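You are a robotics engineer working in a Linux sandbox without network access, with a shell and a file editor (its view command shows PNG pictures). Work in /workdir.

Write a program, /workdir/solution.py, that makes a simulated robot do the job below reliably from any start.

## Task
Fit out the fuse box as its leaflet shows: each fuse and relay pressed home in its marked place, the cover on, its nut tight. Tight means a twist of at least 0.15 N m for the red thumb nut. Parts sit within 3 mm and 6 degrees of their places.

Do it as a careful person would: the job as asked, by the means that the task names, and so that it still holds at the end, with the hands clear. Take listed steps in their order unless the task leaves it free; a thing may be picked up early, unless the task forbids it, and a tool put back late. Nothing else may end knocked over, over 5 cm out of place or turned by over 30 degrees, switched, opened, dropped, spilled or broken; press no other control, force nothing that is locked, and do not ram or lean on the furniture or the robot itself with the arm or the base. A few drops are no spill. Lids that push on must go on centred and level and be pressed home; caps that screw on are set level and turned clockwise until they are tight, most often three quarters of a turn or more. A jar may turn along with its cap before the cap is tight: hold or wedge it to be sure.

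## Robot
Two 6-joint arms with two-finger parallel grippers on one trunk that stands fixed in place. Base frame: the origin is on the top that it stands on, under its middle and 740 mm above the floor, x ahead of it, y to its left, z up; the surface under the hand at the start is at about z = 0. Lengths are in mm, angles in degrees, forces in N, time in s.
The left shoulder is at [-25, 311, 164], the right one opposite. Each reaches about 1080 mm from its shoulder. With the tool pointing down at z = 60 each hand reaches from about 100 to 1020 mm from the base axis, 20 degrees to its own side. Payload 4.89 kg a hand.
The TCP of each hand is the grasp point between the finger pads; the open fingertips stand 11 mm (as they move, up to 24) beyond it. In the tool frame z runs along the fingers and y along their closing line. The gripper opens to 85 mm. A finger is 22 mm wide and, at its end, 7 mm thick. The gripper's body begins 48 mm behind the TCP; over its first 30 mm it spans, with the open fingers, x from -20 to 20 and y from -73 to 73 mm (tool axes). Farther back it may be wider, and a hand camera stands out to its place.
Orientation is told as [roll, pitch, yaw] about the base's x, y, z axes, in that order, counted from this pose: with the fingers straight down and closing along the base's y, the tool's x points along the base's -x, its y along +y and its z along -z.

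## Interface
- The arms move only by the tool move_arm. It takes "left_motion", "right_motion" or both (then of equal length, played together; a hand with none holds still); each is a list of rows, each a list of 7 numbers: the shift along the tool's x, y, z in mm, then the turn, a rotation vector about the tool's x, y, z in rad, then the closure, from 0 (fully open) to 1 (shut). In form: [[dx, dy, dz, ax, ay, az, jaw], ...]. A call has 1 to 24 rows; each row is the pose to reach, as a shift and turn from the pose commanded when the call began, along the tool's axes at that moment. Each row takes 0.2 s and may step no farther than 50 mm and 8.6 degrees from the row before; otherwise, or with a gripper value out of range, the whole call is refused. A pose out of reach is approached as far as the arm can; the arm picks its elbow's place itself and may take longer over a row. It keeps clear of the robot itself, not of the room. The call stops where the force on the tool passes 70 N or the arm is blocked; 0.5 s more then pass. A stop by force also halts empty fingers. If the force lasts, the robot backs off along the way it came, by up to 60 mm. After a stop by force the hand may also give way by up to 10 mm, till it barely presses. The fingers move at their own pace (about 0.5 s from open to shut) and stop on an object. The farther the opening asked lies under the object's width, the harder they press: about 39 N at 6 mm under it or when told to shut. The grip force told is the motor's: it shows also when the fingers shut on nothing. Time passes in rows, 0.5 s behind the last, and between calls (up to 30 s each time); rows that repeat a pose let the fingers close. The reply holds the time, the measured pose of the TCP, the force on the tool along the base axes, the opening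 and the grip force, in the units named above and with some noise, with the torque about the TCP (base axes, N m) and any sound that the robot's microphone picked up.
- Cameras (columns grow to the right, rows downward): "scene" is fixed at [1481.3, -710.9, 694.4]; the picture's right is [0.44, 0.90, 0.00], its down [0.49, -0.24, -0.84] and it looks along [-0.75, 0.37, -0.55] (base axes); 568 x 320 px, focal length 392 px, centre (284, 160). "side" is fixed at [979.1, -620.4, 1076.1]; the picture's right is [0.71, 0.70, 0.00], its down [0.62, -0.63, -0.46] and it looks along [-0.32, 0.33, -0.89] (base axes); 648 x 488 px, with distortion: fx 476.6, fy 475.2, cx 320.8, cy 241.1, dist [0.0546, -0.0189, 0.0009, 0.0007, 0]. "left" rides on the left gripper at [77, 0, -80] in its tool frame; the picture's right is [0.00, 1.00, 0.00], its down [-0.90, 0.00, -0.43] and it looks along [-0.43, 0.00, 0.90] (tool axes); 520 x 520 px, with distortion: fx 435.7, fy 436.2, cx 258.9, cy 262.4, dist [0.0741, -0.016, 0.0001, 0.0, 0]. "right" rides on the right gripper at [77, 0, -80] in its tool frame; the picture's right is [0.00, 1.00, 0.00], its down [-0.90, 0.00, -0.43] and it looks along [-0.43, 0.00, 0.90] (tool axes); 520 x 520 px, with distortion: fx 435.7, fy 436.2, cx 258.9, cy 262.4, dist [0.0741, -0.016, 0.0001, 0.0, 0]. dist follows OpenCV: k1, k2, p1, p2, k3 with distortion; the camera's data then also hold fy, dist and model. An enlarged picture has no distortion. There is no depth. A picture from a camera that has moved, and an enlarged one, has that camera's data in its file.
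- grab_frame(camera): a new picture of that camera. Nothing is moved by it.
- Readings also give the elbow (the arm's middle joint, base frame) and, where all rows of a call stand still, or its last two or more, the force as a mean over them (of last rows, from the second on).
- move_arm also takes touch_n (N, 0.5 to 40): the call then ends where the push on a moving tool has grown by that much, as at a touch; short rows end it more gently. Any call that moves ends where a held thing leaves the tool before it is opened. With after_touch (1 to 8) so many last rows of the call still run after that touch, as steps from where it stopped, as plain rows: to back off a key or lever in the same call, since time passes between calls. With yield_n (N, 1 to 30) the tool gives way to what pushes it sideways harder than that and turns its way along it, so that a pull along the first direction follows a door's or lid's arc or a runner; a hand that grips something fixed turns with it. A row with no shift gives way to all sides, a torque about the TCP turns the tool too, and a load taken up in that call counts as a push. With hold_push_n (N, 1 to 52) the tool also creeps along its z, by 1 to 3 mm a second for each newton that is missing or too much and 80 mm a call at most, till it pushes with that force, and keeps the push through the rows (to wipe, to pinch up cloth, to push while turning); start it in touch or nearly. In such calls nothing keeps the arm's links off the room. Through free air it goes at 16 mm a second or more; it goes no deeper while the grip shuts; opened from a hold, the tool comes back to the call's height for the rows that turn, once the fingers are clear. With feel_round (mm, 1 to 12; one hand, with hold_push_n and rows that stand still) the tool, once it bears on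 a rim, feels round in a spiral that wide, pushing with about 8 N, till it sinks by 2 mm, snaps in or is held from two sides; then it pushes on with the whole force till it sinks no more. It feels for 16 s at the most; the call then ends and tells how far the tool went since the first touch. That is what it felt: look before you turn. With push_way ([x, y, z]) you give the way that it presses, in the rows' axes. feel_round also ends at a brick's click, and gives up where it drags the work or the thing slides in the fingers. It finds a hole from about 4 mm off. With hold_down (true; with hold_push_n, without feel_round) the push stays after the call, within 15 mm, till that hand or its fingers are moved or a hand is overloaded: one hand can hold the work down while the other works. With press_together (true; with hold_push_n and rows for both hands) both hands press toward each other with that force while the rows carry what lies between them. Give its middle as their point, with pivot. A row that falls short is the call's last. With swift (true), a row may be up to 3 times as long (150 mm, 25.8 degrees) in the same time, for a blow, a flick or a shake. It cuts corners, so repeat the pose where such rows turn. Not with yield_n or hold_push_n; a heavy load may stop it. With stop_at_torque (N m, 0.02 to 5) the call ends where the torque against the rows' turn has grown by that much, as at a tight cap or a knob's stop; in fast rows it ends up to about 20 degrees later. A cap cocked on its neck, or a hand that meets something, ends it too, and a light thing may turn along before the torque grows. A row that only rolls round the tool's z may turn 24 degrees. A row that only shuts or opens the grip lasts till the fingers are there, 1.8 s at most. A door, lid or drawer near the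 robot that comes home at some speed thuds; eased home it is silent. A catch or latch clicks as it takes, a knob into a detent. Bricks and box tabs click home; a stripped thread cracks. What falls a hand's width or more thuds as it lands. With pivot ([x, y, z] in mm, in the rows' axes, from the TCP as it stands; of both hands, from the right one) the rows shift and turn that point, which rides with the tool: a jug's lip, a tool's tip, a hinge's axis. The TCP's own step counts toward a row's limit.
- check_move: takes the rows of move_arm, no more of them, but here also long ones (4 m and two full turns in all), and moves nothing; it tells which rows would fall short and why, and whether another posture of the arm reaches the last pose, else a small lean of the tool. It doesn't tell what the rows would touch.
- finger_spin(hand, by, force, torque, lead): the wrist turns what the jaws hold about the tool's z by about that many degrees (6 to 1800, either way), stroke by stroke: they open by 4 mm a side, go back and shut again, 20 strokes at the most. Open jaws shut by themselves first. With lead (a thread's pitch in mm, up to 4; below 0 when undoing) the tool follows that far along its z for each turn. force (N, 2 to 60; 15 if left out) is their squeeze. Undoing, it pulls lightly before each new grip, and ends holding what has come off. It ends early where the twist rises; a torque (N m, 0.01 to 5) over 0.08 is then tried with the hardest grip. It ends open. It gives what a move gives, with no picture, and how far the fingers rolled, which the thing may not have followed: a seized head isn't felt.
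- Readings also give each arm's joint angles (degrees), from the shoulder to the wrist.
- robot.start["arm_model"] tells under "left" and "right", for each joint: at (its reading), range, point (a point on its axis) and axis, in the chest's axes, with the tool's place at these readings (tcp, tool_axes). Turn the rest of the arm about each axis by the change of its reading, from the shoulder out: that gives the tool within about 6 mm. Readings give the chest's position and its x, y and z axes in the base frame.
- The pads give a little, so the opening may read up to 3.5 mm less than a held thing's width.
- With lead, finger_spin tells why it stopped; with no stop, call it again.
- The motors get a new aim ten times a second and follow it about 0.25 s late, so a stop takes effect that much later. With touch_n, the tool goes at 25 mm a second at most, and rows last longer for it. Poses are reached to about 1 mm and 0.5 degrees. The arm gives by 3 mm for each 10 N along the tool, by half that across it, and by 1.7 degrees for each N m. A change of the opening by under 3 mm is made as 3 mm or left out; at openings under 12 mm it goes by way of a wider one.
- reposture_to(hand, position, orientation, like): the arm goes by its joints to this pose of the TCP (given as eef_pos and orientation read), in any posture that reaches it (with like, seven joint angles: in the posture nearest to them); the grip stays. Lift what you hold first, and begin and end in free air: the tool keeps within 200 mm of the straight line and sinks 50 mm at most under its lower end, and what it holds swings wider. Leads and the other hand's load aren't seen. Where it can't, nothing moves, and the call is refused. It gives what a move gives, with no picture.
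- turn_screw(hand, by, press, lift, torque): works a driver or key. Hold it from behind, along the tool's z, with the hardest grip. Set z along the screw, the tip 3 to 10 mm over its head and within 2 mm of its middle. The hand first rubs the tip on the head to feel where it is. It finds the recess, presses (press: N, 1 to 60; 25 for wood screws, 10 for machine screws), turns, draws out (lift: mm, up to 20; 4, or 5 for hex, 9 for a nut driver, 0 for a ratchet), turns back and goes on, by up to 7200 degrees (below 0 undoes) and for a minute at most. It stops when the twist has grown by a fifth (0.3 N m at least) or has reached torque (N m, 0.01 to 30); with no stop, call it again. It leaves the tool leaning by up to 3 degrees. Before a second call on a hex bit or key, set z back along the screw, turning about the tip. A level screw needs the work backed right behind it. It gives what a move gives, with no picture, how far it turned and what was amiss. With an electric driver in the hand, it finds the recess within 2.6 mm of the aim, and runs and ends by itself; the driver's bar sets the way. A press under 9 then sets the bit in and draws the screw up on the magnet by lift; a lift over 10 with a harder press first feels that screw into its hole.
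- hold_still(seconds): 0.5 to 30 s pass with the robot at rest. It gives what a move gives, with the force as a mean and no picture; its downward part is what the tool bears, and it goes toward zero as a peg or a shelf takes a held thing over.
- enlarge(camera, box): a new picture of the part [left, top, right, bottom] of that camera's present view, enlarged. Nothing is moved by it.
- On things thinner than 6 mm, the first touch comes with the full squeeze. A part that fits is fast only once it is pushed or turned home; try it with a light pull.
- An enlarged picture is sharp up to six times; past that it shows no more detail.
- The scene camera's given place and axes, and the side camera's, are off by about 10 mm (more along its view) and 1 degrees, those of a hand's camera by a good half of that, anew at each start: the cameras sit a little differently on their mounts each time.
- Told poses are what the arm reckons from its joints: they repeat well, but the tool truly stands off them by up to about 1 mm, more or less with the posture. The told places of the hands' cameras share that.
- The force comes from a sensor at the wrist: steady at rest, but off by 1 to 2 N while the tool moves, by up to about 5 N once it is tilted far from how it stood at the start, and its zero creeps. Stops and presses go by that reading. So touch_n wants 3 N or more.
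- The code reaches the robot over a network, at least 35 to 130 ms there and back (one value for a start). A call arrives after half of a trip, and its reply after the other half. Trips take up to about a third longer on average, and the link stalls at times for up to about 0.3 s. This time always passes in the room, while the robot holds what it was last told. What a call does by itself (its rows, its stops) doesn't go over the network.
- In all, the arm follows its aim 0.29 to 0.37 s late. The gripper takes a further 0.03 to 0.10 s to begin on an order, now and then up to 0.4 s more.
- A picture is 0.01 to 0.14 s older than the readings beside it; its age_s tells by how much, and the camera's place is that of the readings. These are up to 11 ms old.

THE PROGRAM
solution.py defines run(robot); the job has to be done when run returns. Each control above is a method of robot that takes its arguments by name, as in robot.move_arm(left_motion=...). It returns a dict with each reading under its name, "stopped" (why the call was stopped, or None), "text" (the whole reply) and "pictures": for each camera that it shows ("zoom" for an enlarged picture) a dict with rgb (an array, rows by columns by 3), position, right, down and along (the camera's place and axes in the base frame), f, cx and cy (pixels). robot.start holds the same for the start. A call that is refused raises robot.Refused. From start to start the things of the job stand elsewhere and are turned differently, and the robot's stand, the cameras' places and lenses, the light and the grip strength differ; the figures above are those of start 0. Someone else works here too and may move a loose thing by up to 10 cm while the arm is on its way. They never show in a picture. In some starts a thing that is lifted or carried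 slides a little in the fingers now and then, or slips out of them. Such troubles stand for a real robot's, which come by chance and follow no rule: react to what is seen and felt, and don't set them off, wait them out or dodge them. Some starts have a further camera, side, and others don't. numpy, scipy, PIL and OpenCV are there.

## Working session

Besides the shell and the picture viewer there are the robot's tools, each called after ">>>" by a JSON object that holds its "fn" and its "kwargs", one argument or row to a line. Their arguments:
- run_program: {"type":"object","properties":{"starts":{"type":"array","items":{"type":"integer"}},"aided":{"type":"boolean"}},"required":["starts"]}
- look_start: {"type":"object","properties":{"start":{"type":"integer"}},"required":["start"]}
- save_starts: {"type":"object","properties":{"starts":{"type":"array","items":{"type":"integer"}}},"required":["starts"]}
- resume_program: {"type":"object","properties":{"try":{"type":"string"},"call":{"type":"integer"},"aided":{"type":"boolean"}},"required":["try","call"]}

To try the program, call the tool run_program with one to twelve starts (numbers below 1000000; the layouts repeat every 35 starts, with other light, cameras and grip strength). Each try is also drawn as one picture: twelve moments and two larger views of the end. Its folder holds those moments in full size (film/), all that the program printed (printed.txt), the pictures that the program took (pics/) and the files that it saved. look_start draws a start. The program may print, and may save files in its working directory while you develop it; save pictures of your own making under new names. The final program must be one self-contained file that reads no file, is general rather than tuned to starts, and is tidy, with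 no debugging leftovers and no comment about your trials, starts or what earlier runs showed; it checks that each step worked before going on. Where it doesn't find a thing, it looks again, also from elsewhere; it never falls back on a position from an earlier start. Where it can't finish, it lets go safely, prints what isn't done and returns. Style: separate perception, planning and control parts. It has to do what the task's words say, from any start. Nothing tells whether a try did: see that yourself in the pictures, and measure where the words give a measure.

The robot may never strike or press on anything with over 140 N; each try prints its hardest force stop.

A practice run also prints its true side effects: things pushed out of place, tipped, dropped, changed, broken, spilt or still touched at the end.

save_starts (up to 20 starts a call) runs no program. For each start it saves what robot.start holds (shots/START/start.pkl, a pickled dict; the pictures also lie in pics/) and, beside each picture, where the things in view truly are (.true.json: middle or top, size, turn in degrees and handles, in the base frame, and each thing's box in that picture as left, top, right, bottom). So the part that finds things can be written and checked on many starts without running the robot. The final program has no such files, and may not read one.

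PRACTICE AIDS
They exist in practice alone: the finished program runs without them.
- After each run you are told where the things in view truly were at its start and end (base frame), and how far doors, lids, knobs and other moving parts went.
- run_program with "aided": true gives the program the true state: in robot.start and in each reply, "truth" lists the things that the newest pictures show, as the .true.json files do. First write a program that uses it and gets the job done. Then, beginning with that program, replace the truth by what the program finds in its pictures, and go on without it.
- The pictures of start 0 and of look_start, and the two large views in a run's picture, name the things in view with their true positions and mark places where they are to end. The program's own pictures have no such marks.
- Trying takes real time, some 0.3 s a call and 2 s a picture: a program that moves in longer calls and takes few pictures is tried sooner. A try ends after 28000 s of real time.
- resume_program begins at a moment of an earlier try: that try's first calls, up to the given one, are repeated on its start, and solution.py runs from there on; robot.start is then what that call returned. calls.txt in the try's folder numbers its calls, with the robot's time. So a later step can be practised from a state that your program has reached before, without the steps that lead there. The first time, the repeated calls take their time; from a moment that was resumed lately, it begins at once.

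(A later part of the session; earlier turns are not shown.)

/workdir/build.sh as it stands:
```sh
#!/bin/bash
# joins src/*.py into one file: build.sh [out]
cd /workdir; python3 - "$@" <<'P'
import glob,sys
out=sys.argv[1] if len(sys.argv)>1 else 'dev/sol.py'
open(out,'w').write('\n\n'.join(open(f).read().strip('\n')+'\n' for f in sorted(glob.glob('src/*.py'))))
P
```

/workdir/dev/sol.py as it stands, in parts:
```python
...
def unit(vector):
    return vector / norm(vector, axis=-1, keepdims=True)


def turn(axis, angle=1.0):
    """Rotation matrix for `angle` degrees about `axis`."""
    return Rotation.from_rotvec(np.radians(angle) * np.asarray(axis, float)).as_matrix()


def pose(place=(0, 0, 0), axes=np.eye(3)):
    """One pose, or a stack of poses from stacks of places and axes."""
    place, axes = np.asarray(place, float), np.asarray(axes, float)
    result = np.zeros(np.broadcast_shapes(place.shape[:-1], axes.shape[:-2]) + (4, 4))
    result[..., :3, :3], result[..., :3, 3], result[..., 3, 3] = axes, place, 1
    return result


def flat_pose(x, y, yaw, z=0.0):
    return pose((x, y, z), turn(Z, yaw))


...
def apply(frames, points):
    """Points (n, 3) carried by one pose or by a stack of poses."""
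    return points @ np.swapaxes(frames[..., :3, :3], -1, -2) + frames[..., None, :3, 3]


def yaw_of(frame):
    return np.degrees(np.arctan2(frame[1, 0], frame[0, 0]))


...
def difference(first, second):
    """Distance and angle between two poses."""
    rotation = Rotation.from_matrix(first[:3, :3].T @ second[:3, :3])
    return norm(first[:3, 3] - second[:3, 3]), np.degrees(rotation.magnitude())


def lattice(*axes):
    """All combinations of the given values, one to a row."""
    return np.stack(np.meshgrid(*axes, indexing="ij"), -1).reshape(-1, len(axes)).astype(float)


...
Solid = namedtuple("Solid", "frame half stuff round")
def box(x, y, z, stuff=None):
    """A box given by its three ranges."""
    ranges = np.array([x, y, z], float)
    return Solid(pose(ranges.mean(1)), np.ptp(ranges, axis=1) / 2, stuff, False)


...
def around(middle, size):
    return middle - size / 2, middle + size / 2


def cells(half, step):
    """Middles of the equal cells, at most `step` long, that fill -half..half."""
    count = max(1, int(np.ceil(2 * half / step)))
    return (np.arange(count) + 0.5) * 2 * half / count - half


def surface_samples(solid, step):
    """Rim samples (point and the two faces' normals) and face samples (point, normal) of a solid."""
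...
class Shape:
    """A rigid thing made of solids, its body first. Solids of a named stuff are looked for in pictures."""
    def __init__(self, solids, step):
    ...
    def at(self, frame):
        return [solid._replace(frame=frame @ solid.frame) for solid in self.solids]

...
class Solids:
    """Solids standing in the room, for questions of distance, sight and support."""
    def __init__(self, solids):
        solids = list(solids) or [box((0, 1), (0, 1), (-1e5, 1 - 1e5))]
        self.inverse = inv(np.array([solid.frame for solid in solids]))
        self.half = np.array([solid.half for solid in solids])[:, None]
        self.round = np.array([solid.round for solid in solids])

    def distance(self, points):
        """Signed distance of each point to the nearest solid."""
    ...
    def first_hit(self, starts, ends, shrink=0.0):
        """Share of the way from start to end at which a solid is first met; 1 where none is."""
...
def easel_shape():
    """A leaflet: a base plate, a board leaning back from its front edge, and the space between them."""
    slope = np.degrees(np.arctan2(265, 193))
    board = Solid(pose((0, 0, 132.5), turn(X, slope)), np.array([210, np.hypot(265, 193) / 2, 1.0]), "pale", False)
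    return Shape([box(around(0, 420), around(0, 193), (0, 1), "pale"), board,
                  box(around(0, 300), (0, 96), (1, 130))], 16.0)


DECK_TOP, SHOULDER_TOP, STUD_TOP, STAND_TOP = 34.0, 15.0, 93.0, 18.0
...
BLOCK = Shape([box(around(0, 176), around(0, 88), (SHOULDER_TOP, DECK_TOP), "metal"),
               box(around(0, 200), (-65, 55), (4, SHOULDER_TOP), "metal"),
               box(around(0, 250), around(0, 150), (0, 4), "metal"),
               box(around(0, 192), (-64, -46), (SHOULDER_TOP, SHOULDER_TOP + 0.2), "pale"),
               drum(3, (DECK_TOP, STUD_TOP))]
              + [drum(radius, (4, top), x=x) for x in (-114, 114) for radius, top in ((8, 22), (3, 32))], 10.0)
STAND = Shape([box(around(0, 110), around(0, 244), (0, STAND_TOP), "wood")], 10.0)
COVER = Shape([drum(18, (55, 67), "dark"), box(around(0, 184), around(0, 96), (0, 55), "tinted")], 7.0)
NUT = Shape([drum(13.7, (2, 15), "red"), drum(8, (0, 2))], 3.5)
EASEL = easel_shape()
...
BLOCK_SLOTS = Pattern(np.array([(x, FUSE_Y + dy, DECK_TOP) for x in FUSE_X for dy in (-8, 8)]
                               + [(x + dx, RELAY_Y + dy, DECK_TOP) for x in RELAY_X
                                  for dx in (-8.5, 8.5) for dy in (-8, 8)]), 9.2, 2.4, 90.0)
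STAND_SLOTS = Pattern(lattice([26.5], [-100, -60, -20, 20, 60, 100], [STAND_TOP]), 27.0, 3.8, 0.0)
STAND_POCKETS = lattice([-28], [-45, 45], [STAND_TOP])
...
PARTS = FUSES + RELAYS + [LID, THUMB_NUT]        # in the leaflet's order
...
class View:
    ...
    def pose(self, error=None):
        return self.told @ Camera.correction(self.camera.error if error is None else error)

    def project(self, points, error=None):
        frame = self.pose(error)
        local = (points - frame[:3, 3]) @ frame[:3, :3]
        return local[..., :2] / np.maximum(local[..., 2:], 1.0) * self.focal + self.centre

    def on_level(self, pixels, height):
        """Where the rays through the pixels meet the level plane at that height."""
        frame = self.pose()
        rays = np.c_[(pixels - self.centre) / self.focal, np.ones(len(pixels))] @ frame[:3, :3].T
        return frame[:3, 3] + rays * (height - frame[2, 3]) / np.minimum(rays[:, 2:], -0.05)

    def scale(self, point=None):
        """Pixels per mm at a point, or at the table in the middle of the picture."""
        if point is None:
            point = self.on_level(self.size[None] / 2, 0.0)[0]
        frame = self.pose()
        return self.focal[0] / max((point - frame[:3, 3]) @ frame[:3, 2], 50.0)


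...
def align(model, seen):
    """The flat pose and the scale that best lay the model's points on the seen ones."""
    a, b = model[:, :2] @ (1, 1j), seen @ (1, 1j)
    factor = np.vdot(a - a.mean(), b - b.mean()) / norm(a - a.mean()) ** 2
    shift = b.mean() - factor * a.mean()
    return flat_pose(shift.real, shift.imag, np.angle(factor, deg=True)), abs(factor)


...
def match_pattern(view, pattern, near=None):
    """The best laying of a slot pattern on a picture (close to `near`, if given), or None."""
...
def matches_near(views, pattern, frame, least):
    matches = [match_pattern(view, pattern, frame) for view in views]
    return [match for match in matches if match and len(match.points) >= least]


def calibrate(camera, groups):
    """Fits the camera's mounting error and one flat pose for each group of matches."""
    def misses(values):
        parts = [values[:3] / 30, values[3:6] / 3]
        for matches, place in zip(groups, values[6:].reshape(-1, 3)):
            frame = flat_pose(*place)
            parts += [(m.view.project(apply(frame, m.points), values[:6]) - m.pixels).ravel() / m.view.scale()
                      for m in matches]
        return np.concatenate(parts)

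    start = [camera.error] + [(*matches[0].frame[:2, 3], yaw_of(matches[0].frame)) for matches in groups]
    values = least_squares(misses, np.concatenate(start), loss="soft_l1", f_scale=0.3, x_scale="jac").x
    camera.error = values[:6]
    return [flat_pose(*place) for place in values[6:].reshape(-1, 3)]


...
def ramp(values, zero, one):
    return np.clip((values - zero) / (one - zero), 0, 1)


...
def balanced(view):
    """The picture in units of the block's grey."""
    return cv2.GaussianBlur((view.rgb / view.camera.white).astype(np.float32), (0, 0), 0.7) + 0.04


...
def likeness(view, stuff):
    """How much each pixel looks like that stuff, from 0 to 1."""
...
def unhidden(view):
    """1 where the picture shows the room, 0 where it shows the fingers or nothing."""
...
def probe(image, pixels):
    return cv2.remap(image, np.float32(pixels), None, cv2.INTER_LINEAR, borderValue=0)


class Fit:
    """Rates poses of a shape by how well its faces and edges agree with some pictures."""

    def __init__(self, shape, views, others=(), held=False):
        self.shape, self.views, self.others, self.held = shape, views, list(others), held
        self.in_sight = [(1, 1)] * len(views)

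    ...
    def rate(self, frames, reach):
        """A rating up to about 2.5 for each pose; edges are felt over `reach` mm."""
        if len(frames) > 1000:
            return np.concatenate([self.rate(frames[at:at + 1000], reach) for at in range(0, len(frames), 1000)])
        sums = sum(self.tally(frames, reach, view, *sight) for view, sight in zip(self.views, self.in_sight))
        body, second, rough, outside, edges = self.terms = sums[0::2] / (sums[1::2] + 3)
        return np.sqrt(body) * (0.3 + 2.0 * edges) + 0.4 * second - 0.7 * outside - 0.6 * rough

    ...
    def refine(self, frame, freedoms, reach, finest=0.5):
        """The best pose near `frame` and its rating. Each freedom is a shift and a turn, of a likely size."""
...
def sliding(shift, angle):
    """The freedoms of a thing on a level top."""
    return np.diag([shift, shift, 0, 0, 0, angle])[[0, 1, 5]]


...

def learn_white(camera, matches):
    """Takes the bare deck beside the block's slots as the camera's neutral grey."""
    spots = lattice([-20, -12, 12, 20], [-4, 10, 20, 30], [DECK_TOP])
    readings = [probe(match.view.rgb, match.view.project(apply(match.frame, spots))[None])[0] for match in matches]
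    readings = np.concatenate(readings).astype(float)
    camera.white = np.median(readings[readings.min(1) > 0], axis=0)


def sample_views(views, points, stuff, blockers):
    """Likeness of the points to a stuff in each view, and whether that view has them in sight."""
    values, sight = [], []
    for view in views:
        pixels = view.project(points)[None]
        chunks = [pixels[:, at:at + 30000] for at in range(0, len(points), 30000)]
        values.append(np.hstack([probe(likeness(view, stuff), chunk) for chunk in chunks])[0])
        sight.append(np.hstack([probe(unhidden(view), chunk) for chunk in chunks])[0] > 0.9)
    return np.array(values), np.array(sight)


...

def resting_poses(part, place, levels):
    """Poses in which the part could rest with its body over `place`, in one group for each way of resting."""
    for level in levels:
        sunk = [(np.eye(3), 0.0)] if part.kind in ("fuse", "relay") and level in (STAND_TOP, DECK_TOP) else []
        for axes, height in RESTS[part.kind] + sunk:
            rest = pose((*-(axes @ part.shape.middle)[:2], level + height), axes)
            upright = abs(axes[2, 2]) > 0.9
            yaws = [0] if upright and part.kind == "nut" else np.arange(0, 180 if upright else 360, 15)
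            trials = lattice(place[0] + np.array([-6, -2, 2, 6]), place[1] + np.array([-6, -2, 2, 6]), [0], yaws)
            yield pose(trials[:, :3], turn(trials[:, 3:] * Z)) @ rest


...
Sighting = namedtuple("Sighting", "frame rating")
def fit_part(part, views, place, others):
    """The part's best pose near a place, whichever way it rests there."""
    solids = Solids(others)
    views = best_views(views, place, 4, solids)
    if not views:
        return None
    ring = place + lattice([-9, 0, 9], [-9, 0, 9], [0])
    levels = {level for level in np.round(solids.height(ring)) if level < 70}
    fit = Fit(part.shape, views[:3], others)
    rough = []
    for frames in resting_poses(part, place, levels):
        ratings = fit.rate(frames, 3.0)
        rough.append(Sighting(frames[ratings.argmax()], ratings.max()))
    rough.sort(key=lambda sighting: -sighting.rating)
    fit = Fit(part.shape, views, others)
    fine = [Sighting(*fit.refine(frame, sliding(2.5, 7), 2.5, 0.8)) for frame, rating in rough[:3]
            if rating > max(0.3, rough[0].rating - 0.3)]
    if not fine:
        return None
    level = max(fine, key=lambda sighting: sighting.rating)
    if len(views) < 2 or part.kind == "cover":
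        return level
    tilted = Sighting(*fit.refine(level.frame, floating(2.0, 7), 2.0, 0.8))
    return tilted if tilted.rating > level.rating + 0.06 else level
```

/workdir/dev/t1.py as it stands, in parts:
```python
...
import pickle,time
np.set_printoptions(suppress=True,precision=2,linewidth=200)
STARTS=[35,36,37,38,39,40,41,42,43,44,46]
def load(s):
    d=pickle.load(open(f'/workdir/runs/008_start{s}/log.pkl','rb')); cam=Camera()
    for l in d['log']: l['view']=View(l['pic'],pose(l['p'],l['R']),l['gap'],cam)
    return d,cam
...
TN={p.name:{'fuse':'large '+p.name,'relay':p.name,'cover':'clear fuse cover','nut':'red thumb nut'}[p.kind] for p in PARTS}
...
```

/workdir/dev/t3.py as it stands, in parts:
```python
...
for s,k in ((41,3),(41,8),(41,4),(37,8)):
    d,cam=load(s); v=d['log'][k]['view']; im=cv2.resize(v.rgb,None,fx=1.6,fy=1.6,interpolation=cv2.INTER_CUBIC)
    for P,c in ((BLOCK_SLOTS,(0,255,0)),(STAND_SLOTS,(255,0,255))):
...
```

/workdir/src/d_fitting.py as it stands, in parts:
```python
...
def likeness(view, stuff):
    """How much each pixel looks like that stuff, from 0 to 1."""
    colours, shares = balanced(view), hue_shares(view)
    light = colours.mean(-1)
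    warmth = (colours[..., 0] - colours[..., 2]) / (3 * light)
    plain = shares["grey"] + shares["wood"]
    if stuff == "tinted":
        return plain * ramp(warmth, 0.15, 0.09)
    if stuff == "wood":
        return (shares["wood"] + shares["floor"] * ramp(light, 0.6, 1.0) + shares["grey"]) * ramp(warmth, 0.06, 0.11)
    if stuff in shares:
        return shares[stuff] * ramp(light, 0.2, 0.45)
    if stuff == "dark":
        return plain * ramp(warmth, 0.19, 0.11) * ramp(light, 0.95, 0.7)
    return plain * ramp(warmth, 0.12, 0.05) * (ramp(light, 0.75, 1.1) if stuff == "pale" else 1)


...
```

View /workdir/v/t.png

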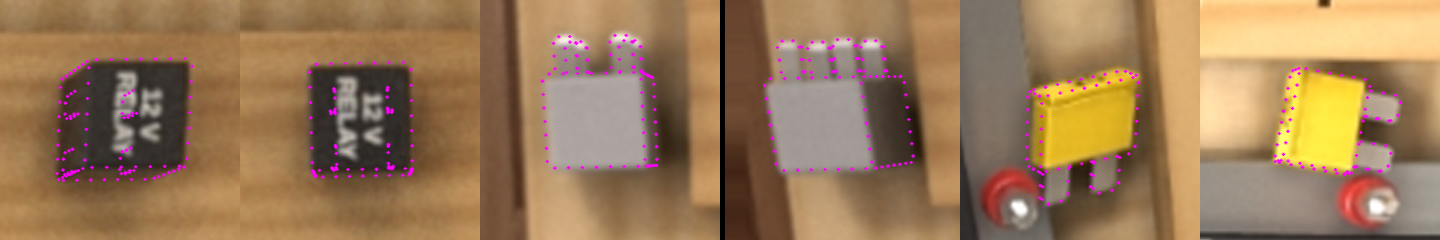

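```bash
cd /workdir; python3 - <<'E'
s=open('src/b_shapes.py').read()
s=s.replace('''STAND = Shape([box(around(0, 110), around(0, 244), (0, STAND_TOP), "wood")], 10.0)
''','''STAND = Shape([box(around(0, 110), around(0, 244), (0, STAND_TOP), "wood")], 10.0)
''')
s=s.replace('''np.hypot(265, 193) / 2, 1.0]), "pale", False)
    return Shape([box(around(0, 420), around(0, 193), (0, 1), "pale"), board,
                  box(around(0, 300), (0, 96), (1, 130))], 16.0)''','''np.hypot(265, 193) / 2, 1.0]), "metal", False)
    return Shape([box(around(0, 420), around(0, 193), (0, 1), "metal"), board,
                  box(around(0, 300), (0, 96), (1, 130))], 40.0)''')
s=s.replace('"metal"','"neutral"')
open('src/b_shapes.py','w').write(s)
s=open('src/d_fitting.py').read()
s=s.replace('''    def __init__(self, shape, views, others=(), held=False):
        self.shape, self.views, self.others, self.held = shape, views, list(others), held
''','''    def __init__(self, shape, views, others=(), held=False, doubt=3.0):
        self.shape, self.views, self.others = shape, views, list(others)
        self.held = held              # the shape is in front of the fingers
        self.doubt = doubt            # samples counted against every pose, so that hardly visible ones lose
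''').replace("(sums[1::2] + 3)","(sums[1::2] + self.doubt)")
open('src/d_fitting.py','w').write(s)
s=open('src/e_finding.py').read()
a=s.index("def sample_views"); b=s.index("def resting_poses")
s=s[:a]+'''def locate_pattern(matches):
    """The flat pose of a slot pattern that was matched in one or more pictures."""
    model = np.concatenate([match.points for match in matches])
    seen = np.concatenate([match.view.on_level(match.pixels, match.points[0, 2]) for match in matches])[:, :2]
    yaw = yaw_of(align(model, seen)[0])
    return flat_pose(*(seen - apply(flat_pose(0, 0, yaw), model)[:, :2]).mean(0), yaw)


def find_block(views, camera):
    """Finds the block by its slots, and with them the camera's mounting error and its grey."""
    matches = [match for match in (match_pattern(view, BLOCK_SLOTS) for view in views)
               if match and len(match.points) >= 14]
    if len(matches) < 2:
        return None
    frame = calibrate(camera, matches)
    matches = matches_near(views, BLOCK_SLOTS, frame, 8)
    if len(matches) < 3:
        return None
    learn_white(camera, matches)
    return calibrate(camera, matches)


def look_up(view, image, points):
    """An image's values at any number of points, and whether the fingers leave those in sight."""
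    pixels = view.project(points)[None]
    pieces = [pixels[:, at:at + 30000] for at in range(0, len(points), 30000)]
    values, sight = (np.hstack([probe(layer, piece) for piece in pieces])[0] for layer in (image, unhidden(view)))
    return values, sight > 0.9


def find_stand(views):
    """Finds the stand by its row of slots; its two pockets tell which way round and how far along."""
    def pocket_darkness(frame):
        depths = []
        for pocket in STAND_POCKETS:
            spots = apply(frame, pocket + np.array([[0, 0, 0], [22, 0, 0], [-20, 0, 0], [0, 24, 0], [0, -24, 0]]))
            looks = [look_up(view, balanced(view)[..., 0], spots) for view in views]
            seen = [1 - values[0] / np.median(values[1:]) for values, sight in looks if sight.all()]
            depths.append(np.clip(np.median(seen), 0, 0.35) if seen else 0)
        return sum(depths)

    matches = [match for match in (match_pattern(view, STAND_SLOTS) for view in views) if match]
    if not matches:
        return None
    row = max(matches, key=lambda match: len(match.points)).frame
    flipped = row @ flat_pose(2 * STAND_SLOTS.points[0, 0], 0, 180)
    frame = max((way @ flat_pose(0, shift, 0) for way in (row, flipped) for shift in (0, -40, 40)), key=pocket_darkness)
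    matches = matches_near(views, STAND_SLOTS, frame, 3)
    return locate_pattern(matches) if matches and pocket_darkness(frame) > 0.2 else None


def intrusion(shape, frame, solids):
    """How deep the shape's body would reach into other solids or the table."""
    points = apply(frame, shape.faces[shape.face_stuff == 0, 0])
    return -min(solids.distance(points).min(), points[:, 2].min())


def find_easels(views, region, others):
    """The leaflets that stand in or beside a region (low and high corner) of the table."""
    trials = lattice(*(np.arange(low, high, 25) for low, high in zip(*region)), [0], np.arange(0, 360, 10))
    frames = pose(trials[:, :3], turn(trials[:, 3:] * Z))
    ratings = Fit(EASEL, views, doubt=60).rate(frames, 18.0)
    easels = []
    for _ in range(3):
        known = others + [solid for easel in easels for solid in EASEL.at(easel)]
        solids, rough = Solids(known), []
        for frame in frames[np.argsort(-ratings)[:1500]]:
            new = all(np.divide(difference(frame, other), (50, 25)).max() > 1 for other in rough)
            footprints_apart = all(norm(frame[:2, 3] - easel[:2, 3]) > 170 for easel in easels)
            if new and footprints_apart and len(rough) < 8 and solids.distance(apply(frame, EASEL.rims[:, 0])).min() > -8:
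                rough.append(frame)
        fit = Fit(EASEL, views, known, doubt=60)
        fine = [Sighting(*fit.refine(frame, sliding(18, 5), 14.0, 2.0)) for frame in rough]
        best = max(fine, key=lambda sighting: sighting.rating, default=None)
        if DEV: print([round(f.rating,2) for f in fine], best and (best.frame[:2,3].round(), round(yaw_of(best.frame),1)))
        if best is None or best.rating < 0.25:
            break
        easels.append(best.frame)
    return easels


def map_table(views, region, known):
    """The table's outline, and a box round each thing on it that is not among the known solids."""
    step = 5.0
    xs, ys = (np.arange(low, high, step) for low, high in zip(*region))
    places, solids = lattice(xs, ys, [0]), Solids(known)
    wood, seen = np.zeros((2, len(places)))
    for view in views:
        values, sight = look_up(view, likeness(view, "wood") * ramp(balanced(view).mean(-1), 0.6, 0.9), places)
        sight[sight] = solids.first_hit(view.pose()[:3, 3], places[sight], -5.0) >= 1
        wood, seen = np.maximum(wood, values * sight), seen + sight
    wood, seen = (np.uint8(layer).reshape(len(xs), len(ys)) for layer in (wood > 0.5, seen > 0))
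    _, labels, stats, _ = cv2.connectedComponentsWithStats(cv2.morphologyEx(wood, cv2.MORPH_OPEN, np.ones((5, 5))))
    large = 1 + np.flatnonzero(stats[1:, cv2.CC_STAT_AREA] > 150)
    outline = cv2.convexHull(np.float32(places[np.isin(labels, large).ravel(), :2]))
    inside = np.array([cv2.pointPolygonTest(outline, place, True) > 10 for place in places[:, :2].tolist()])
    strange = np.uint8((seen > wood) & inside.reshape(wood.shape))
    count, labels = cv2.connectedComponents(cv2.morphologyEx(strange, cv2.MORPH_OPEN, np.ones((4, 4))))
    clutter = []
    for index in range(1, count):
        middle, size, yaw = cv2.minAreaRect(np.float32(places[(labels == index).ravel(), :2]))
        height = min(60.0, max(size))
        clutter.append(Solid(flat_pose(*middle, yaw, height / 2), np.array([*size, height]) / 2 + (5, 5, 0), None, False))
    if DEV: DEV.append(np.dstack([wood,seen,strange])*255)
    return outline, clutter


def likely_spots(part, views, supports, region, count):
    """Places in a region where the pictures show a patch of the part's colour."""
    xs, ys = (np.arange(low, high, 4.0) for low, high in zip(*region))
    places = lattice(xs, ys, [0])
    levels = supports.height(places)
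    places[:, 2] = levels + {"fuse": 9, "relay": 26, "nut": 14, "cover": 65}[part.kind]
    values, sight = np.array([look_up(view, likeness(view, part.shape.body.stuff), places) for view in views]).swapaxes(0, 1)
    shown = np.float32((values * sight).sum(0) / (sight.sum(0) + 0.3)).reshape(len(xs), len(ys))
    patches = cv2.blur(shown, (5, 5)) - 0.8 * cv2.blur(shown, (15, 15))
    peaks = np.flatnonzero((patches == cv2.dilate(patches, np.ones((7, 7)))).ravel() & (patches.ravel() > 0.1) & (levels < 75))
    return places[peaks[np.argsort(-patches.ravel()[peaks])[:count]]]


'''+s[b:]
s=s.replace('''        rough.append(Sighting(frames[ratings.argmax()], ratings.max()))
''','''        if intrusion(part.shape, frames[ratings.argmax()], solids) < 6:
            rough.append(Sighting(frames[ratings.argmax()], ratings.max()))
''')
s=s.replace('''    return tilted if tilted.rating > level.rating + 0.06 else level''','''    best = tilted if tilted.rating > level.rating + 0.08 else level
    return best if intrusion(part.shape, best.frame, solids) < 3 else None''')
s=s.replace("def learn_white","DEV = []\n\n\ndef learn_white")
open('src/e_finding.py','w').write(s)
s=open('src/c_camera.py').read()
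s=s[:s.index("def calibrate(")]+'''def calibrate(camera, matches):
    """Fits the camera's mounting error to a pattern seen from several sides; gives the pattern's pose."""
    def misses(values):
        frame = flat_pose(*values[6:])
        return np.concatenate([values[:3] / 30, values[3:6] / 3] + [
            (match.view.project(apply(frame, match.points), values[:6]) - match.pixels).ravel() / match.view.scale()
            for match in matches])

    first = max(matches, key=lambda match: len(match.points)).frame
    start = np.r_[camera.error, first[:2, 3], yaw_of(first)]
    values = least_squares(misses, start, loss="soft_l1", f_scale=0.3, x_scale="jac").x
    camera.error = values[:6]
    return flat_pose(*values[6:])
'''
open('src/c_camera.py','w').write(s)
E
./build.sh; cd dev
cat > t5.py <<'E'
from t1 import *
import sol; sol.DEV.append(None)
for s in [int(a) for a in sys.argv[1:]] or STARTS:
    d,cam=load(s); t=d['truth']; V=[l['view'] for l in d['log'][:8]]; t0=time.time()
    b=find_block(V,cam); st=find_stand(V)
    print(s,cam.error,b[:2,3]-t['fuse block']['centre'][:2],st[:2,3]-t['fuse stand']['centre'][:2],round(yaw_of(st),2),[(t[k]['centre'][:2],t[k]['yaw']) for k in ('fuse box leaflet','model boat leaflet')])
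    others=BLOCK.at(b)+STAND.at(st)
    E=find_easels(V,((400,-200),(1100,150)),others); t1=time.time()
    others+=[x for e in E for x in EASEL.at(e)]
    for p in PARTS:
        c=t[TN[p.name]]; others.append(box(around(0,184 if p.kind=='cover' else 36),around(0,96 if p.kind=='cover' else 30),(0,2*c['centre'][2]))._replace(frame=flat_pose(*c['centre'][:2],c['yaw'],c['centre'][2])))
    o,C=map_table(V,((200,-650),(1250,0)),others)
    print('  ',[(c.frame[:2,3].round().tolist(),c.half.round().tolist()) for c in C],'%.1f %.1f'%(t1-t0,time.time()-t1))
ims=sol.DEV[1:]; ims+=[ims[0]*0]*(-len(ims)%6)
cv2.imwrite('../v/t.png',cv2.resize(np.vstack([np.hstack(ims[i:i+6]) for i in range(0,len(ims),6)]),None,fx=2,fy=2,interpolation=0)[...,::-1])
E
export OMP_NUM_THREADS=1 OPENBLAS_NUM_THREADS=1; time python3 t5.py 35 36 40 41 42 43
```

```text
35 [-6.17 -5.09 -5.68  0.11  0.35  0.15] [-0.13 -2.24] [-0.63 -1.8 ] -0.06 [([911.0, -38.0], 1.0), ([519.0, 30.0], -90.0)]
[0.61, 0.4, 0.36, 0.32, 0.31, 0.2, 0.18, 0.61] (array([908., -38.]), np.float64(0.7))
[0.32, 0.24, 0.19, 0.19, 0.27, 0.33, 0.2, 0.29] (array([653., -64.]), np.float64(10.7))
[0.15, 0.1, 0.07, 0.19, 0.42, 0.15, 0.13, 0.07] (array([ 939., -211.]), np.float64(3.9))
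   [([658.0, -565.0], [15.0, 38.0, 30.0]), ([941.0, -514.0], [63.0, 22.0, 30.0])] 11.2 0.3
36 [ 1.56  0.8  -9.24  0.25  0.1   0.16] [-0.27  0.86] [-0.24  0.52] 0.05 [([870.0, -31.0], 0.0), ([519.0, 30.0], -90.0)]
[0.59, 0.43, 0.31, 0.32, 0.23, 0.31, 0.41, 0.27] (array([868., -29.]), np.float64(-0.0))
[0.44, 0.31, 0.27, 0.41, 0.27, 0.31, 0.44, 0.23] (array([ 941., -196.]), np.float64(1.5))
[0.31, 0.26, 0.27, 0.3, 0.17, 0.29, 0.13, 0.3] (array([518.,  13.]), np.float64(90.0))
   [([325.0, -392.0], [18.0, 20.0, 15.0]), ([328.0, -288.0], [12.0, 12.0, 8.0]), ([465.0, -532.0], [12.0, 15.0, 10.0]), ([895.0, -512.0], [12.0, 15.0, 10.0])] 10.8 0.3
40 [ 3.31  1.32  0.84 -0.18  0.17  0.25] [-0.28  0.96] [-0.9   0.82] -0.02 [([867.0, -32.0], -1.0), ([519.0, 30.0], -90.0)]
[0.58, 0.39, 0.22, 0.49, 0.23, 0.3, 0.43, 0.25] (array([863., -29.]), np.float64(-1.1))
[0.44, 0.23, 0.33, 0.26, 0.27, 0.29, 0.13, 0.22] (array([ 887., -210.]), np.float64(-73.7))
[0.23, 0.33, 0.26, 0.27, 0.29, 0.1, 0.18, 0.02] (array([518.,  30.]), np.float64(90.1))
   [([325.0, -288.0], [12.0, 15.0, 10.0]), ([332.0, -390.0], [15.0, 12.0, 10.0]), ([532.0, -595.0], [15.0, 28.0, 22.0]), ([915.0, -505.0], [20.0, 55.0, 30.0])] 9.8 0.3
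41 [  1.01  10.82 -11.37   0.13   0.05  -0.47] [ 1.12 -1.34] [ 0.89 -0.9 ] -0.21 [([889.0, -33.0], 0.0), ([519.0, 30.0], -90.0)]
[0.65, 0.36, 0.32, 0.44, 0.25, 0.21, 0.54, 0.65] (array([889., -33.]), np.float64(-0.5))
[0.36, 0.32, 0.13, 0.37, 0.37, 0.31, 0.37, 0.28] (array([ 917., -170.]), np.float64(14.5))
[0.36, 0.3, 0.28, 0.39, 0.12, 0.21, 0.26, 0.2] (array([624., -86.]), np.float64(-0.7))
   [([315.0, -362.0], [38.0, 20.0, 30.0])] 9.7 0.3
42 [ 0.26  4.41 -0.17 -0.16  0.62  0.62] [-0.32 -0.93] [-1.29 -0.58] 0.07 [([820.0, -82.0], 1.0), ([469.0, -20.0], -90.0)]
[0.69, 0.66, 0.67, 0.31, 0.39, 0.13, 0.29, 0.45] (array([824., -80.]), np.float64(1.4))
[0.26, 0.18, 0.09, 0.28, 0.34, 0.24, 0.17, 0.31] (array([467., -38.]), np.float64(90.1))
[0.18, 0.09, 0.18, 0.11, 0.09, 0.2, 0.3, 0.24] (array([ 716., -200.]), np.float64(141.7))
   [([672.0, -572.0], [12.0, 12.0, 8.0])] 9.6 0.3
43 [ 6.55 -4.18 -4.78  0.43 -0.44 -0.31] [-0.61  1.95] [-1.05  1.68] -0.02 [([870.0, -81.0], 0.0), ([519.0, -20.0], -90.0)]
[0.67, 0.35, 0.5, 0.65, 0.36, 0.34, 0.24, 0.29] (array([868., -78.]), np.float64(-0.2))
[0.36, 0.36, 0.34, 0.26, 0.01, 0.2, 0.34, 0.19] (array([518., -18.]), np.float64(-90.1))
[0.28, 0.24, 0.01, 0.22, 0.22, 0.18, 0.12, 0.31] (array([ 775., -166.]), np.float64(100.9))
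   [([295.0, -428.0], [22.0, 15.0, 18.0]), ([338.0, -440.0], [35.0, 28.0, 30.0]), ([370.0, -108.0], [22.0, 25.0, 20.0]), ([520.0, -615.0], [15.0, 20.0, 15.0]), ([628.0, -602.0], [12.0, 12.0, 8.0])] 10.1 0.3
real	1m3.588s
user	1m5.498s
sys	0m1.084s
```

View /workdir/v/t.png

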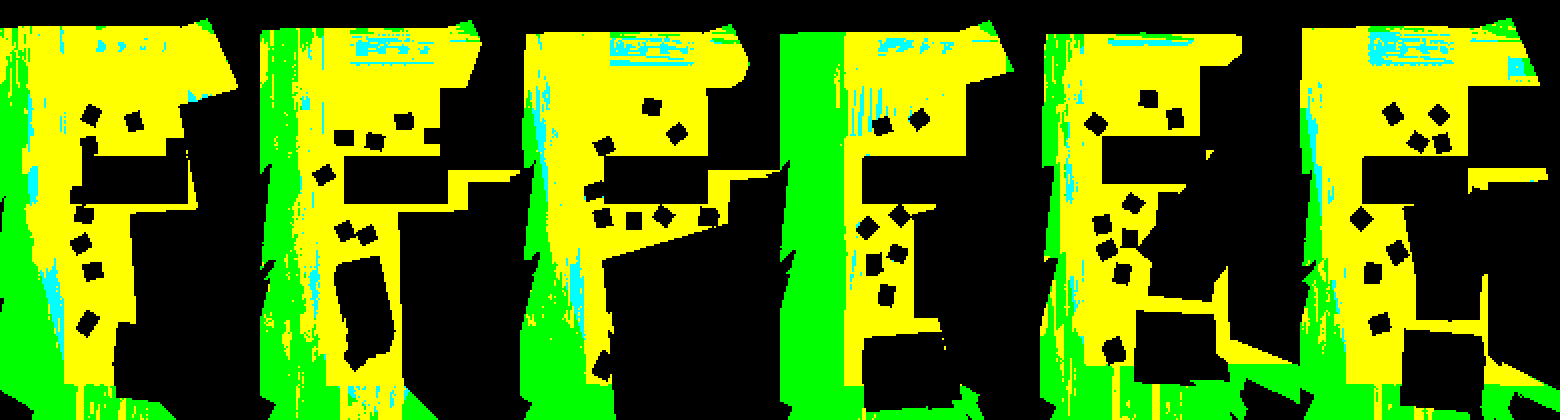

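```bash
cd /workdir; python3 - <<'E'
s=open('src/d_fitting.py').read()
a=s.index('    if stuff == "wood":'); b=s.index('    if stuff in shares:')
s=s[:a]+'''    if stuff == "wood":
        redness = (colours[..., 0] - colours[..., 1]) / np.maximum(colours[..., 1] - colours[..., 2], 0.01)
        return (plain + shares["floor"]) * ramp(warmth, 0.06, 0.1) * ramp(redness, 1.3, 1.0) * ramp(light, 0.4, 0.6)
'''+s[b:]
s=s.replace('''    def __init__(self, shape, views, others=(), held=False, doubt=3.0):
        self.shape, self.views, self.others = shape, views, list(others)
        self.held = held              # the shape is in front of the fingers
        self.doubt = doubt            # samples counted against every pose, so that hardly visible ones lose
''','''    def __init__(self, shape, views, others=(), held=False):
        self.shape, self.views, self.others = shape, views, list(others)
        self.held = held              # the shape is in front of the fingers
''').replace("(sums[1::2] + self.doubt)","(sums[1::2] + 3)")
open('src/d_fitting.py','w').write(s)
s=open('src/e_finding.py').read()
a=s.index("def find_easels"); b=s.index("def likely_spots")
s=s[:a]+'''class TableMap:
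    """A plan of the table: where bare wood was seen, and where only other things were."""
    STEP = 4.0

    def __init__(self, views, region):
        self.views, self.corner = views, np.array(region[0], float)
        xs, ys = (np.arange(low, high, self.STEP) for low, high in zip(*region))
        self.places, self.size = lattice(xs, ys, [0]), (len(xs), len(ys))
        looks = [look_up(view, likeness(view, "wood"), self.places) for view in views]
        self.wood, self.sight = np.array([values > 0.5 for values, _ in looks]), np.array([sight for _, sight in looks])
        self.bare = self.opened((self.wood & self.sight).any(0), 2)

    def opened(self, mask, width):
        return cv2.morphologyEx(np.uint8(mask).reshape(self.size), cv2.MORPH_OPEN, np.ones((width, width))).ravel() > 0

    def patches(self, mask, least_area):
        count, labels = cv2.connectedComponents(np.uint8(mask).reshape(self.size))
        patches = [np.float32(self.places[labels.ravel() == index, :2]) for index in range(1, count)]
        return [patch for patch in patches if len(patch) * self.STEP ** 2 > least_area]

    def outline(self):
        return cv2.convexHull(np.concatenate(self.patches(self.opened(self.bare, 7), 6000)))

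    def easels(self, known):
        """The leaflets: rectangles that show no wood, with wood along their visible edges."""
        free = self.bare | (Solids(known).distance(self.places) < 0)
        covered = self.sight.any(0) & ~free & (depth_within(self.outline(), self.places) > -8)
        half = EASEL.body.half[:2]
        inner = lattice(cells(half[0], 30), cells(half[1], 30), [0])
        rim, _, _ = np.array([sample for sample in surface_samples(EASEL.body, 20)[0] if sample[0, 2] > 0.5]).transpose(1, 0, 2)
        outward = np.c_[np.trunc(rim[:, :2] / (half - 1)), np.zeros(len(rim))]

        def rate(trials, reach):
            frames = np.float32(pose(trials * (1, 1, 0), turn(trials[:, 2:] * Z)))

            def values(mask, points):
                cell = (apply(frames, np.float32(points))[..., :2] - np.float32(self.corner)) / self.STEP
                return probe(np.float32(mask).reshape(self.size), cell[..., ::-1])
            return (np.sum(values(covered, rim - reach * outward) * values(self.bare, rim + reach * outward), axis=1)
                    - 2 * values(free, inner).sum(1))

        found, (low, high) = [], (self.places.min(0), self.places.max(0))
        coarse = lattice(np.arange(low[0], high[0], 20), np.arange(low[1], high[1] + 150, 20), np.arange(0, 180, 10))
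        while len(found) < 3:
            ratings = np.concatenate([rate(part, 16) for part in np.array_split(coarse, 20)])
            options = []
            for trial in coarse[np.argsort(-ratings)[:6]]:
                for reach in (10, 6, 4):
                    trials = trial + lattice(*[np.arange(-3, 4)] * 3) * reach * (0.6, 0.6, 0.15)
                    rated = rate(trials, reach)
                    trial = trials[rated > rated.max() - 0.3].mean(0)
                options.append((rated.max(), *trial))
            rating, *trial = max(options)
            if DEV: print(round(rating,1), np.round(trial,1))
            if rating < 8:
                break
            found.append(min((flat_pose(*trial) @ flat_pose(0, 0, way) for way in (0, 180)), key=self.wood_through))
            footprint = Solids(EASEL.at(found[-1])[:1]).distance(self.places) < 1
            free, covered = free | footprint, covered & ~footprint
        return found

    def wood_through(self, easel):
        """How much wood the pictures show where this leaflet's board would be."""
        board = apply(easel, EASEL.faces[:, 0])
        total = sum(np.sum(np.prod(look_up(view, likeness(view, "wood"), board), axis=0)) for view in self.views)
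        if DEV: print('   ',round(yaw_of(easel)),round(total,1))
        return total

    def clutter(self, known):
        """A box round each large thing on the table that is not among the known solids."""
        solids, strange = Solids(known), np.zeros(len(self.places), bool)
        open_table = (depth_within(self.outline(), self.places) > 10) & ~self.bare
        for view, sight in zip(self.views, self.sight):
            sight = sight & open_table & (look_up(view, view.rgb[..., 1], self.places)[0] < 245)
            strange[sight] |= solids.first_hit(view.pose()[:3, 3], self.places[sight], -6.0) >= 1
        if DEV: DEV.append(np.uint8(np.dstack([m.reshape(self.size) for m in (self.bare,self.sight.any(0),strange)])*255))
        boxes = [cv2.minAreaRect(patch) for patch in self.patches(self.opened(strange, 5), 2500)]
        return [Solid(flat_pose(*middle, yaw, 30), np.array([*size, 60]) / 2, None, False) for middle, size, yaw in boxes]


def depth_within(outline, places):
    """How far inside a convex outline each place is."""
    corners = outline[:, 0]
    inward = unit(np.roll(corners, -1, axis=0) - corners)[:, ::-1] * (-1, 1)
    return np.min(places[:, :2] @ inward.T - np.sum(corners * inward, axis=1), axis=1)


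'''+s[b:]
open('src/e_finding.py','w').write(s)
s=open('dev/t5.py').read()
s=s.replace("E=find_easels(V,((400,-200),(1100,150)),others)","M=TableMap(V,((200,-650),(1250,100))); E=M.easels(others)").replace("o,C=map_table(V,((200,-650),(1250,0)),others)","C=M.clutter(others)").replace("fx=2,fy=2","fx=1.6,fy=1.6")
open('dev/t5.py','w').write(s)
E
./build.sh; cd dev; export OMP_NUM_THREADS=1 OPENBLAS_NUM_THREADS=1; time python3 t5.py | tr '\n' ' ' | sed 's/ \([34][0-9] \[\)/\n\1/g' | tr -s ' '
```

```text
35 [-6.17 -5.09 -5.68 0.11 0.35 0.15] [-0.13 -2.24] [-0.63 -1.8 ] -0.06 [([911.0, -38.0], 1.0), ([519.0, 30.0], -90.0)] 20.1 [951.3 -33.6 0.7] 1 3.4 -179 0.1 6.3 [411. 107.8 176.2] [([320.0, -322.0], [104.0, 40.0, 30.0]), ([532.0, -52.0], [122.0, 84.0, 30.0]), ([710.0, 34.0], [40.0, 22.0, 30.0])] 1.9 0.1
36 [ 1.56 0.8 -9.24 0.25 0.1 0.16] [-0.27 0.86] [-0.24 0.52] 0.05 [([870.0, -31.0], 0.0), ([519.0, 30.0], -90.0)] 25.8 [874.4 -23.2 0. ] 0 0.0 180 2.4 9.2 [518. 33.6 92.5] 92 3.4 -88 7.5 6.0 [213.2 39.2 88.7] [([322.0, -318.0], [104.0, 38.0, 30.0])] 2.1 0.1
37 [ 6.84 0.98 -11.75 0.04 -0.17 -0.33] [-0.52 1.08] [-0.42 1.66] 0.04 [([870.0, -31.0], 0.0), ([519.0, 30.0], -90.0)] 26.3 [874. -23.2 0.2] 0 0.0 -180 3.1 19.9 [522. 36.8 89.5] 90 0.2 -91 4.9 13.1 [ 335.8 -579.6 0.3] 0 2.4 -180 6.8 [([324.0, -318.0], [104.0, 36.0, 30.0])] 2.1 0.1
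38 [0.08 2.53 6.29 0.24 0.55 0.47] [ 2.06 -0.97] [ 1.54 -0.74] -0.03 [([870.0, -31.0], 0.0), ([519.0, 30.0], -90.0)] 25.7 [877.9 -27.4 0. ] 0 0.0 -180 1.8 13.9 [518. 32. 93.1] 93 3.3 -87 5.4 7.6 [ 735.6 -600.4 4.9] [([332.0, -322.0], [104.0, 32.0, 30.0])] 2.0 0.1
39 [-0.77 -1.64 4.05 0.64 0.56 -0.58] [0.36 0.48] [-0.09 0.51] 0.03 [([869.0, -38.0], 1.0), ([519.0, 30.0], -90.0)] 26.2 [875.2 -30. 0.7] 1 0.0 -179 2.1 19.9 [521.1 36. 90.1] 90 0.0 -90 4.8 10.5 [ 503.6 -582. -0.4] 0 6.9 180 22.5 [([322.0, -318.0], [104.0, 38.0, 30.0])] 2.0 0.1
40 [ 3.31 1.32 0.84 -0.18 0.17 0.25] [-0.28 0.96] [-0.9 0.82] -0.02 [([867.0, -32.0], -1.0), ([519.0, 30.0], -90.0)] 25.3 [870.4 -23.6 -1. ] -1 0.6 179 0.4 11.9 [ 462.2 -580.4 -0.4] 0 5.1 180 15.7 18.3 [521.2 36.6 89.7] 90 0.7 -90 6.2 [([328.0, -318.0], [104.0, 32.0, 30.0])] 1.9 0.1
41 [ 1.01 10.82 -11.37 0.13 0.05 -0.47] [ 1.12 -1.34] [ 0.89 -0.9 ] -0.21 [([889.0, -33.0], 0.0), ([519.0, 30.0], -90.0)] 25.4 [898.8 -28.8 -0. ] 0 1.5 180 3.9 7.8 [526.2 176.4 87.9] [([328.0, -322.0], [104.0, 32.0, 30.0]), ([532.0, -52.0], [122.0, 84.0, 30.0])] 1.8 0.1
42 [ 0.26 4.41 -0.17 -0.16 0.62 0.62] [-0.32 -0.93] [-1.29 -0.58] 0.07 [([820.0, -82.0], 1.0), ([469.0, -20.0], -90.0)] 25.8 [824. -74.8 1.2] 1 0.2 -179 5.7 25.5 [470. -16. 89.9] 90 1.3 -90 4.9 19.0 [ 616. -636. -0.9] -1 3.3 179 10.2 [([300.0, -370.0], [104.0, 12.0, 30.0])] 2.0 0.1
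43 [ 6.55 -4.18 -4.78 0.43 -0.44 -0.31] [-0.61 1.95] [-1.05 1.68] -0.02 [([870.0, -81.0], 0.0), ([519.0, -20.0], -90.0)] 27.8 [874.6 -72.4 -0. ] 0 0.8 180 2.9 20.2 [521.2 -14.8 89.7] 90 2.5 -90 6.6 8.0 [214.3 -7.6 88.2] 88 0.0 -92 0.0 [([322.0, -370.0], [104.0, 38.0, 30.0])] 2.1 0.1
44 [ 3.14 2.54 7.11 0.38 1.07 -0.36] [2.07 0.19] [1.05 0.11] -0.07 [([919.0, -40.0], 2.0), ([519.0, 30.0], -90.0)] 27.0 [926. -32.4 2.1] 2 0.2 -178 1.7 22.8 [522.4 34.4 90.6] 91 0.3 -89 5.1 10.9 [ 288. -582.4 -0.1] 0 0.4 180 1.4 [([328.0, -318.0], [104.0, 32.0, 30.0])] 2.2 0.1
46 [ 3.79 3.84 -6.14 -0.19 -0.55 0.3 ] [0.7 0.11] [ 0.27 -0.37] 0.11 [([870.0, -31.0], 0.0), ([519.0, 30.0], -90.0)] 23.8 [881.8 -23.4 -0. ] 0 2.0 180 2.0 4.7 [518. 33.2 91.6] [([328.0, -322.0], [104.0, 32.0, 30.0]), ([532.0, -96.0], [78.0, 84.0, 30.0])] 1.7 0.1 
real	0m23.692s
user	0m24.171s
sys	0m0.690s
```

View /workdir/v/t.png

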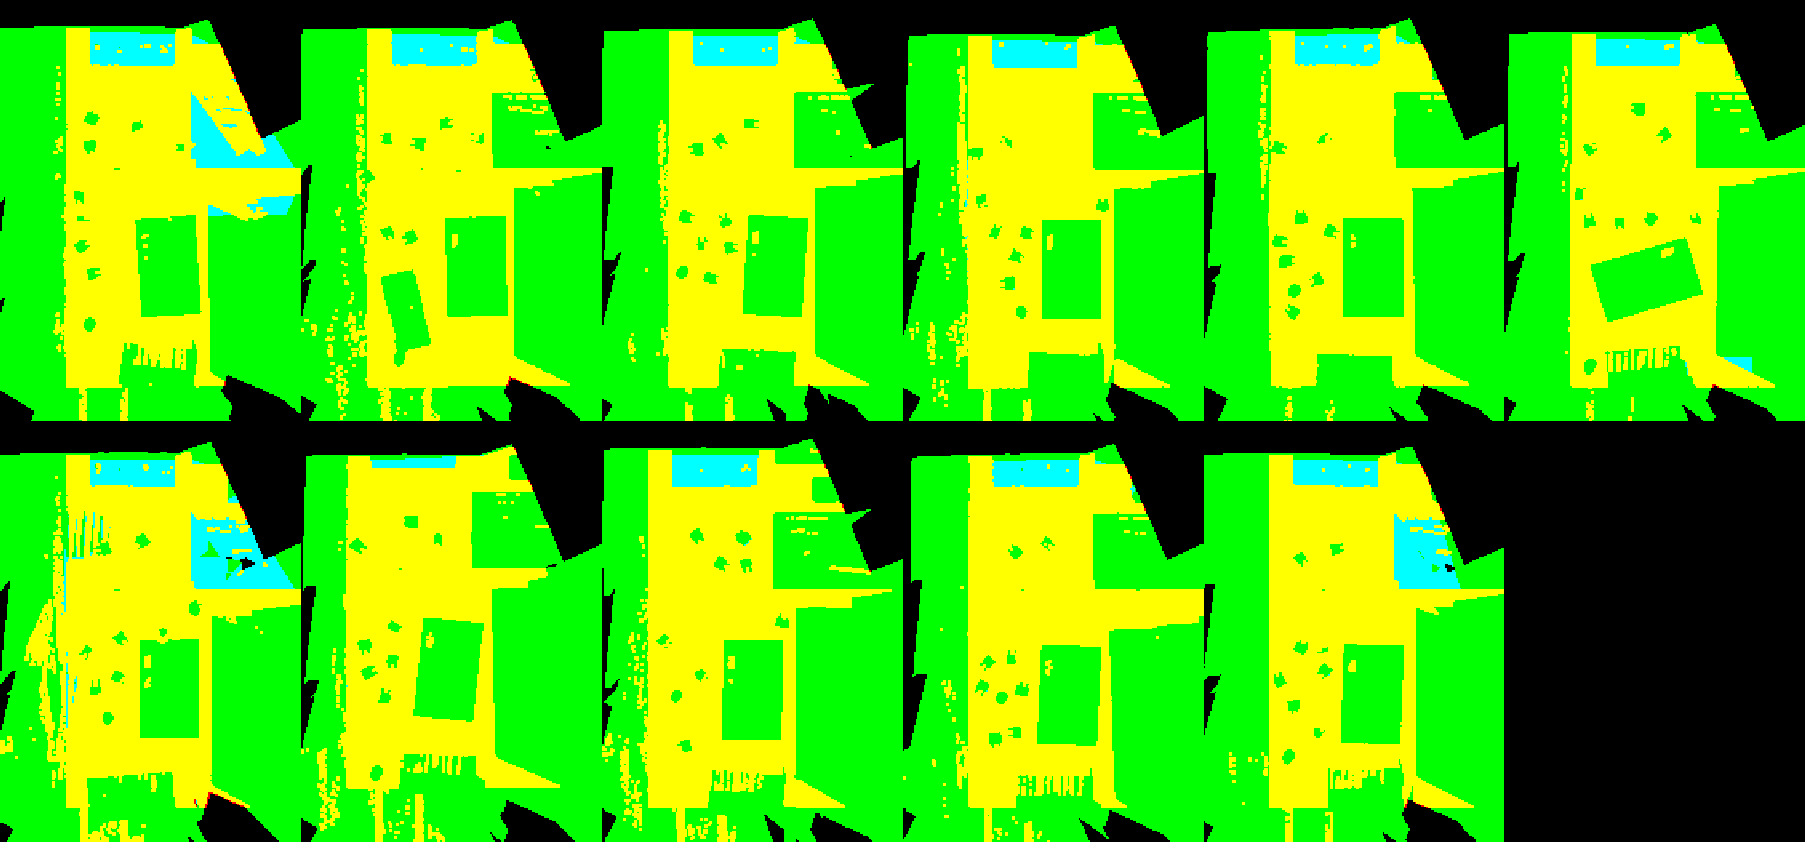

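```bash
cd /workdir/dev; cat > t6.py <<'E'
from t1 import *
ims=[]
for s in STARTS:
    d,cam=load(s); t=d['truth']; V=[l['view'] for l in d['log'][:8]]; b=find_block(V,cam)
    S=np.array(t['fuse stand']['centre'])*[1,1,0]
    out=[]
    for P in (S+lattice(np.arange(-220,-50,6),np.arange(145,250,6),[0]),S+lattice(np.arange(-250,430,6),np.arange(-160,-130,6),[0]),S+lattice(np.arange(-20,5,3),np.arange(130,200,3),[0])):
        W=[]
        for v in V:
            c,si=look_up(v,balanced(v),P); c=c[si]; W.append((c[:,0]-c[:,2])/c.sum(1))
        out.append(np.concatenate(W))
    print(s,'paper',np.percentile(out[0],[50,75,90,97]).round(3),'table',np.percentile(out[1],[10,25,50]).round(3),'gap',np.percentile(out[2],[50,75]).round(3))
    if s in (35,41,46): ims.append(np.hstack([V[k].rgb for k in (0,5,6)]))
cv2.imwrite('../v/t.png',cv2.resize(np.vstack(ims),None,fx=.7,fy=.7,interpolation=cv2.INTER_AREA)[...,::-1])
E
sed -i 's/precision=2/precision=3/' t1.py; python3 t6.py
```

```text
35 paper [0.037 0.053 0.107 0.14 ] table [0.065 0.127 0.138] gap [0.187 0.211]
36 paper [0.029 0.04  0.074 0.125] table [0.107 0.122 0.135] gap [0.17  0.186]
37 paper [0.044 0.049 0.053 0.097] table [0.138 0.143 0.157] gap [0.171 0.19 ]
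38 paper [0.024 0.04  0.061 0.085] table [0.117 0.127 0.14 ] gap [0.16  0.175]
39 paper [0.031 0.034 0.044 0.078] table [0.093 0.132 0.146] gap [0.16  0.176]
40 paper [0.044 0.05  0.055 0.094] table [0.121 0.14  0.152] gap [0.172 0.187]
41 paper [0.035 0.049 0.08  0.128] table [0.048 0.067 0.097] gap [0.167 0.193]
42 paper [0.043 0.047 0.05  0.085] table [0.138 0.143 0.157] gap [0.167 0.186]
43 paper [0.041 0.045 0.05  0.093] table [0.135 0.14  0.155] gap [0.17 0.19]
44 paper [0.038 0.044 0.059 0.11 ] table [0.121 0.129 0.143] gap [0.173 0.189]
46 paper [0.043 0.056 0.079 0.133] table [0.133 0.142 0.154] gap [0.184 0.197]
```

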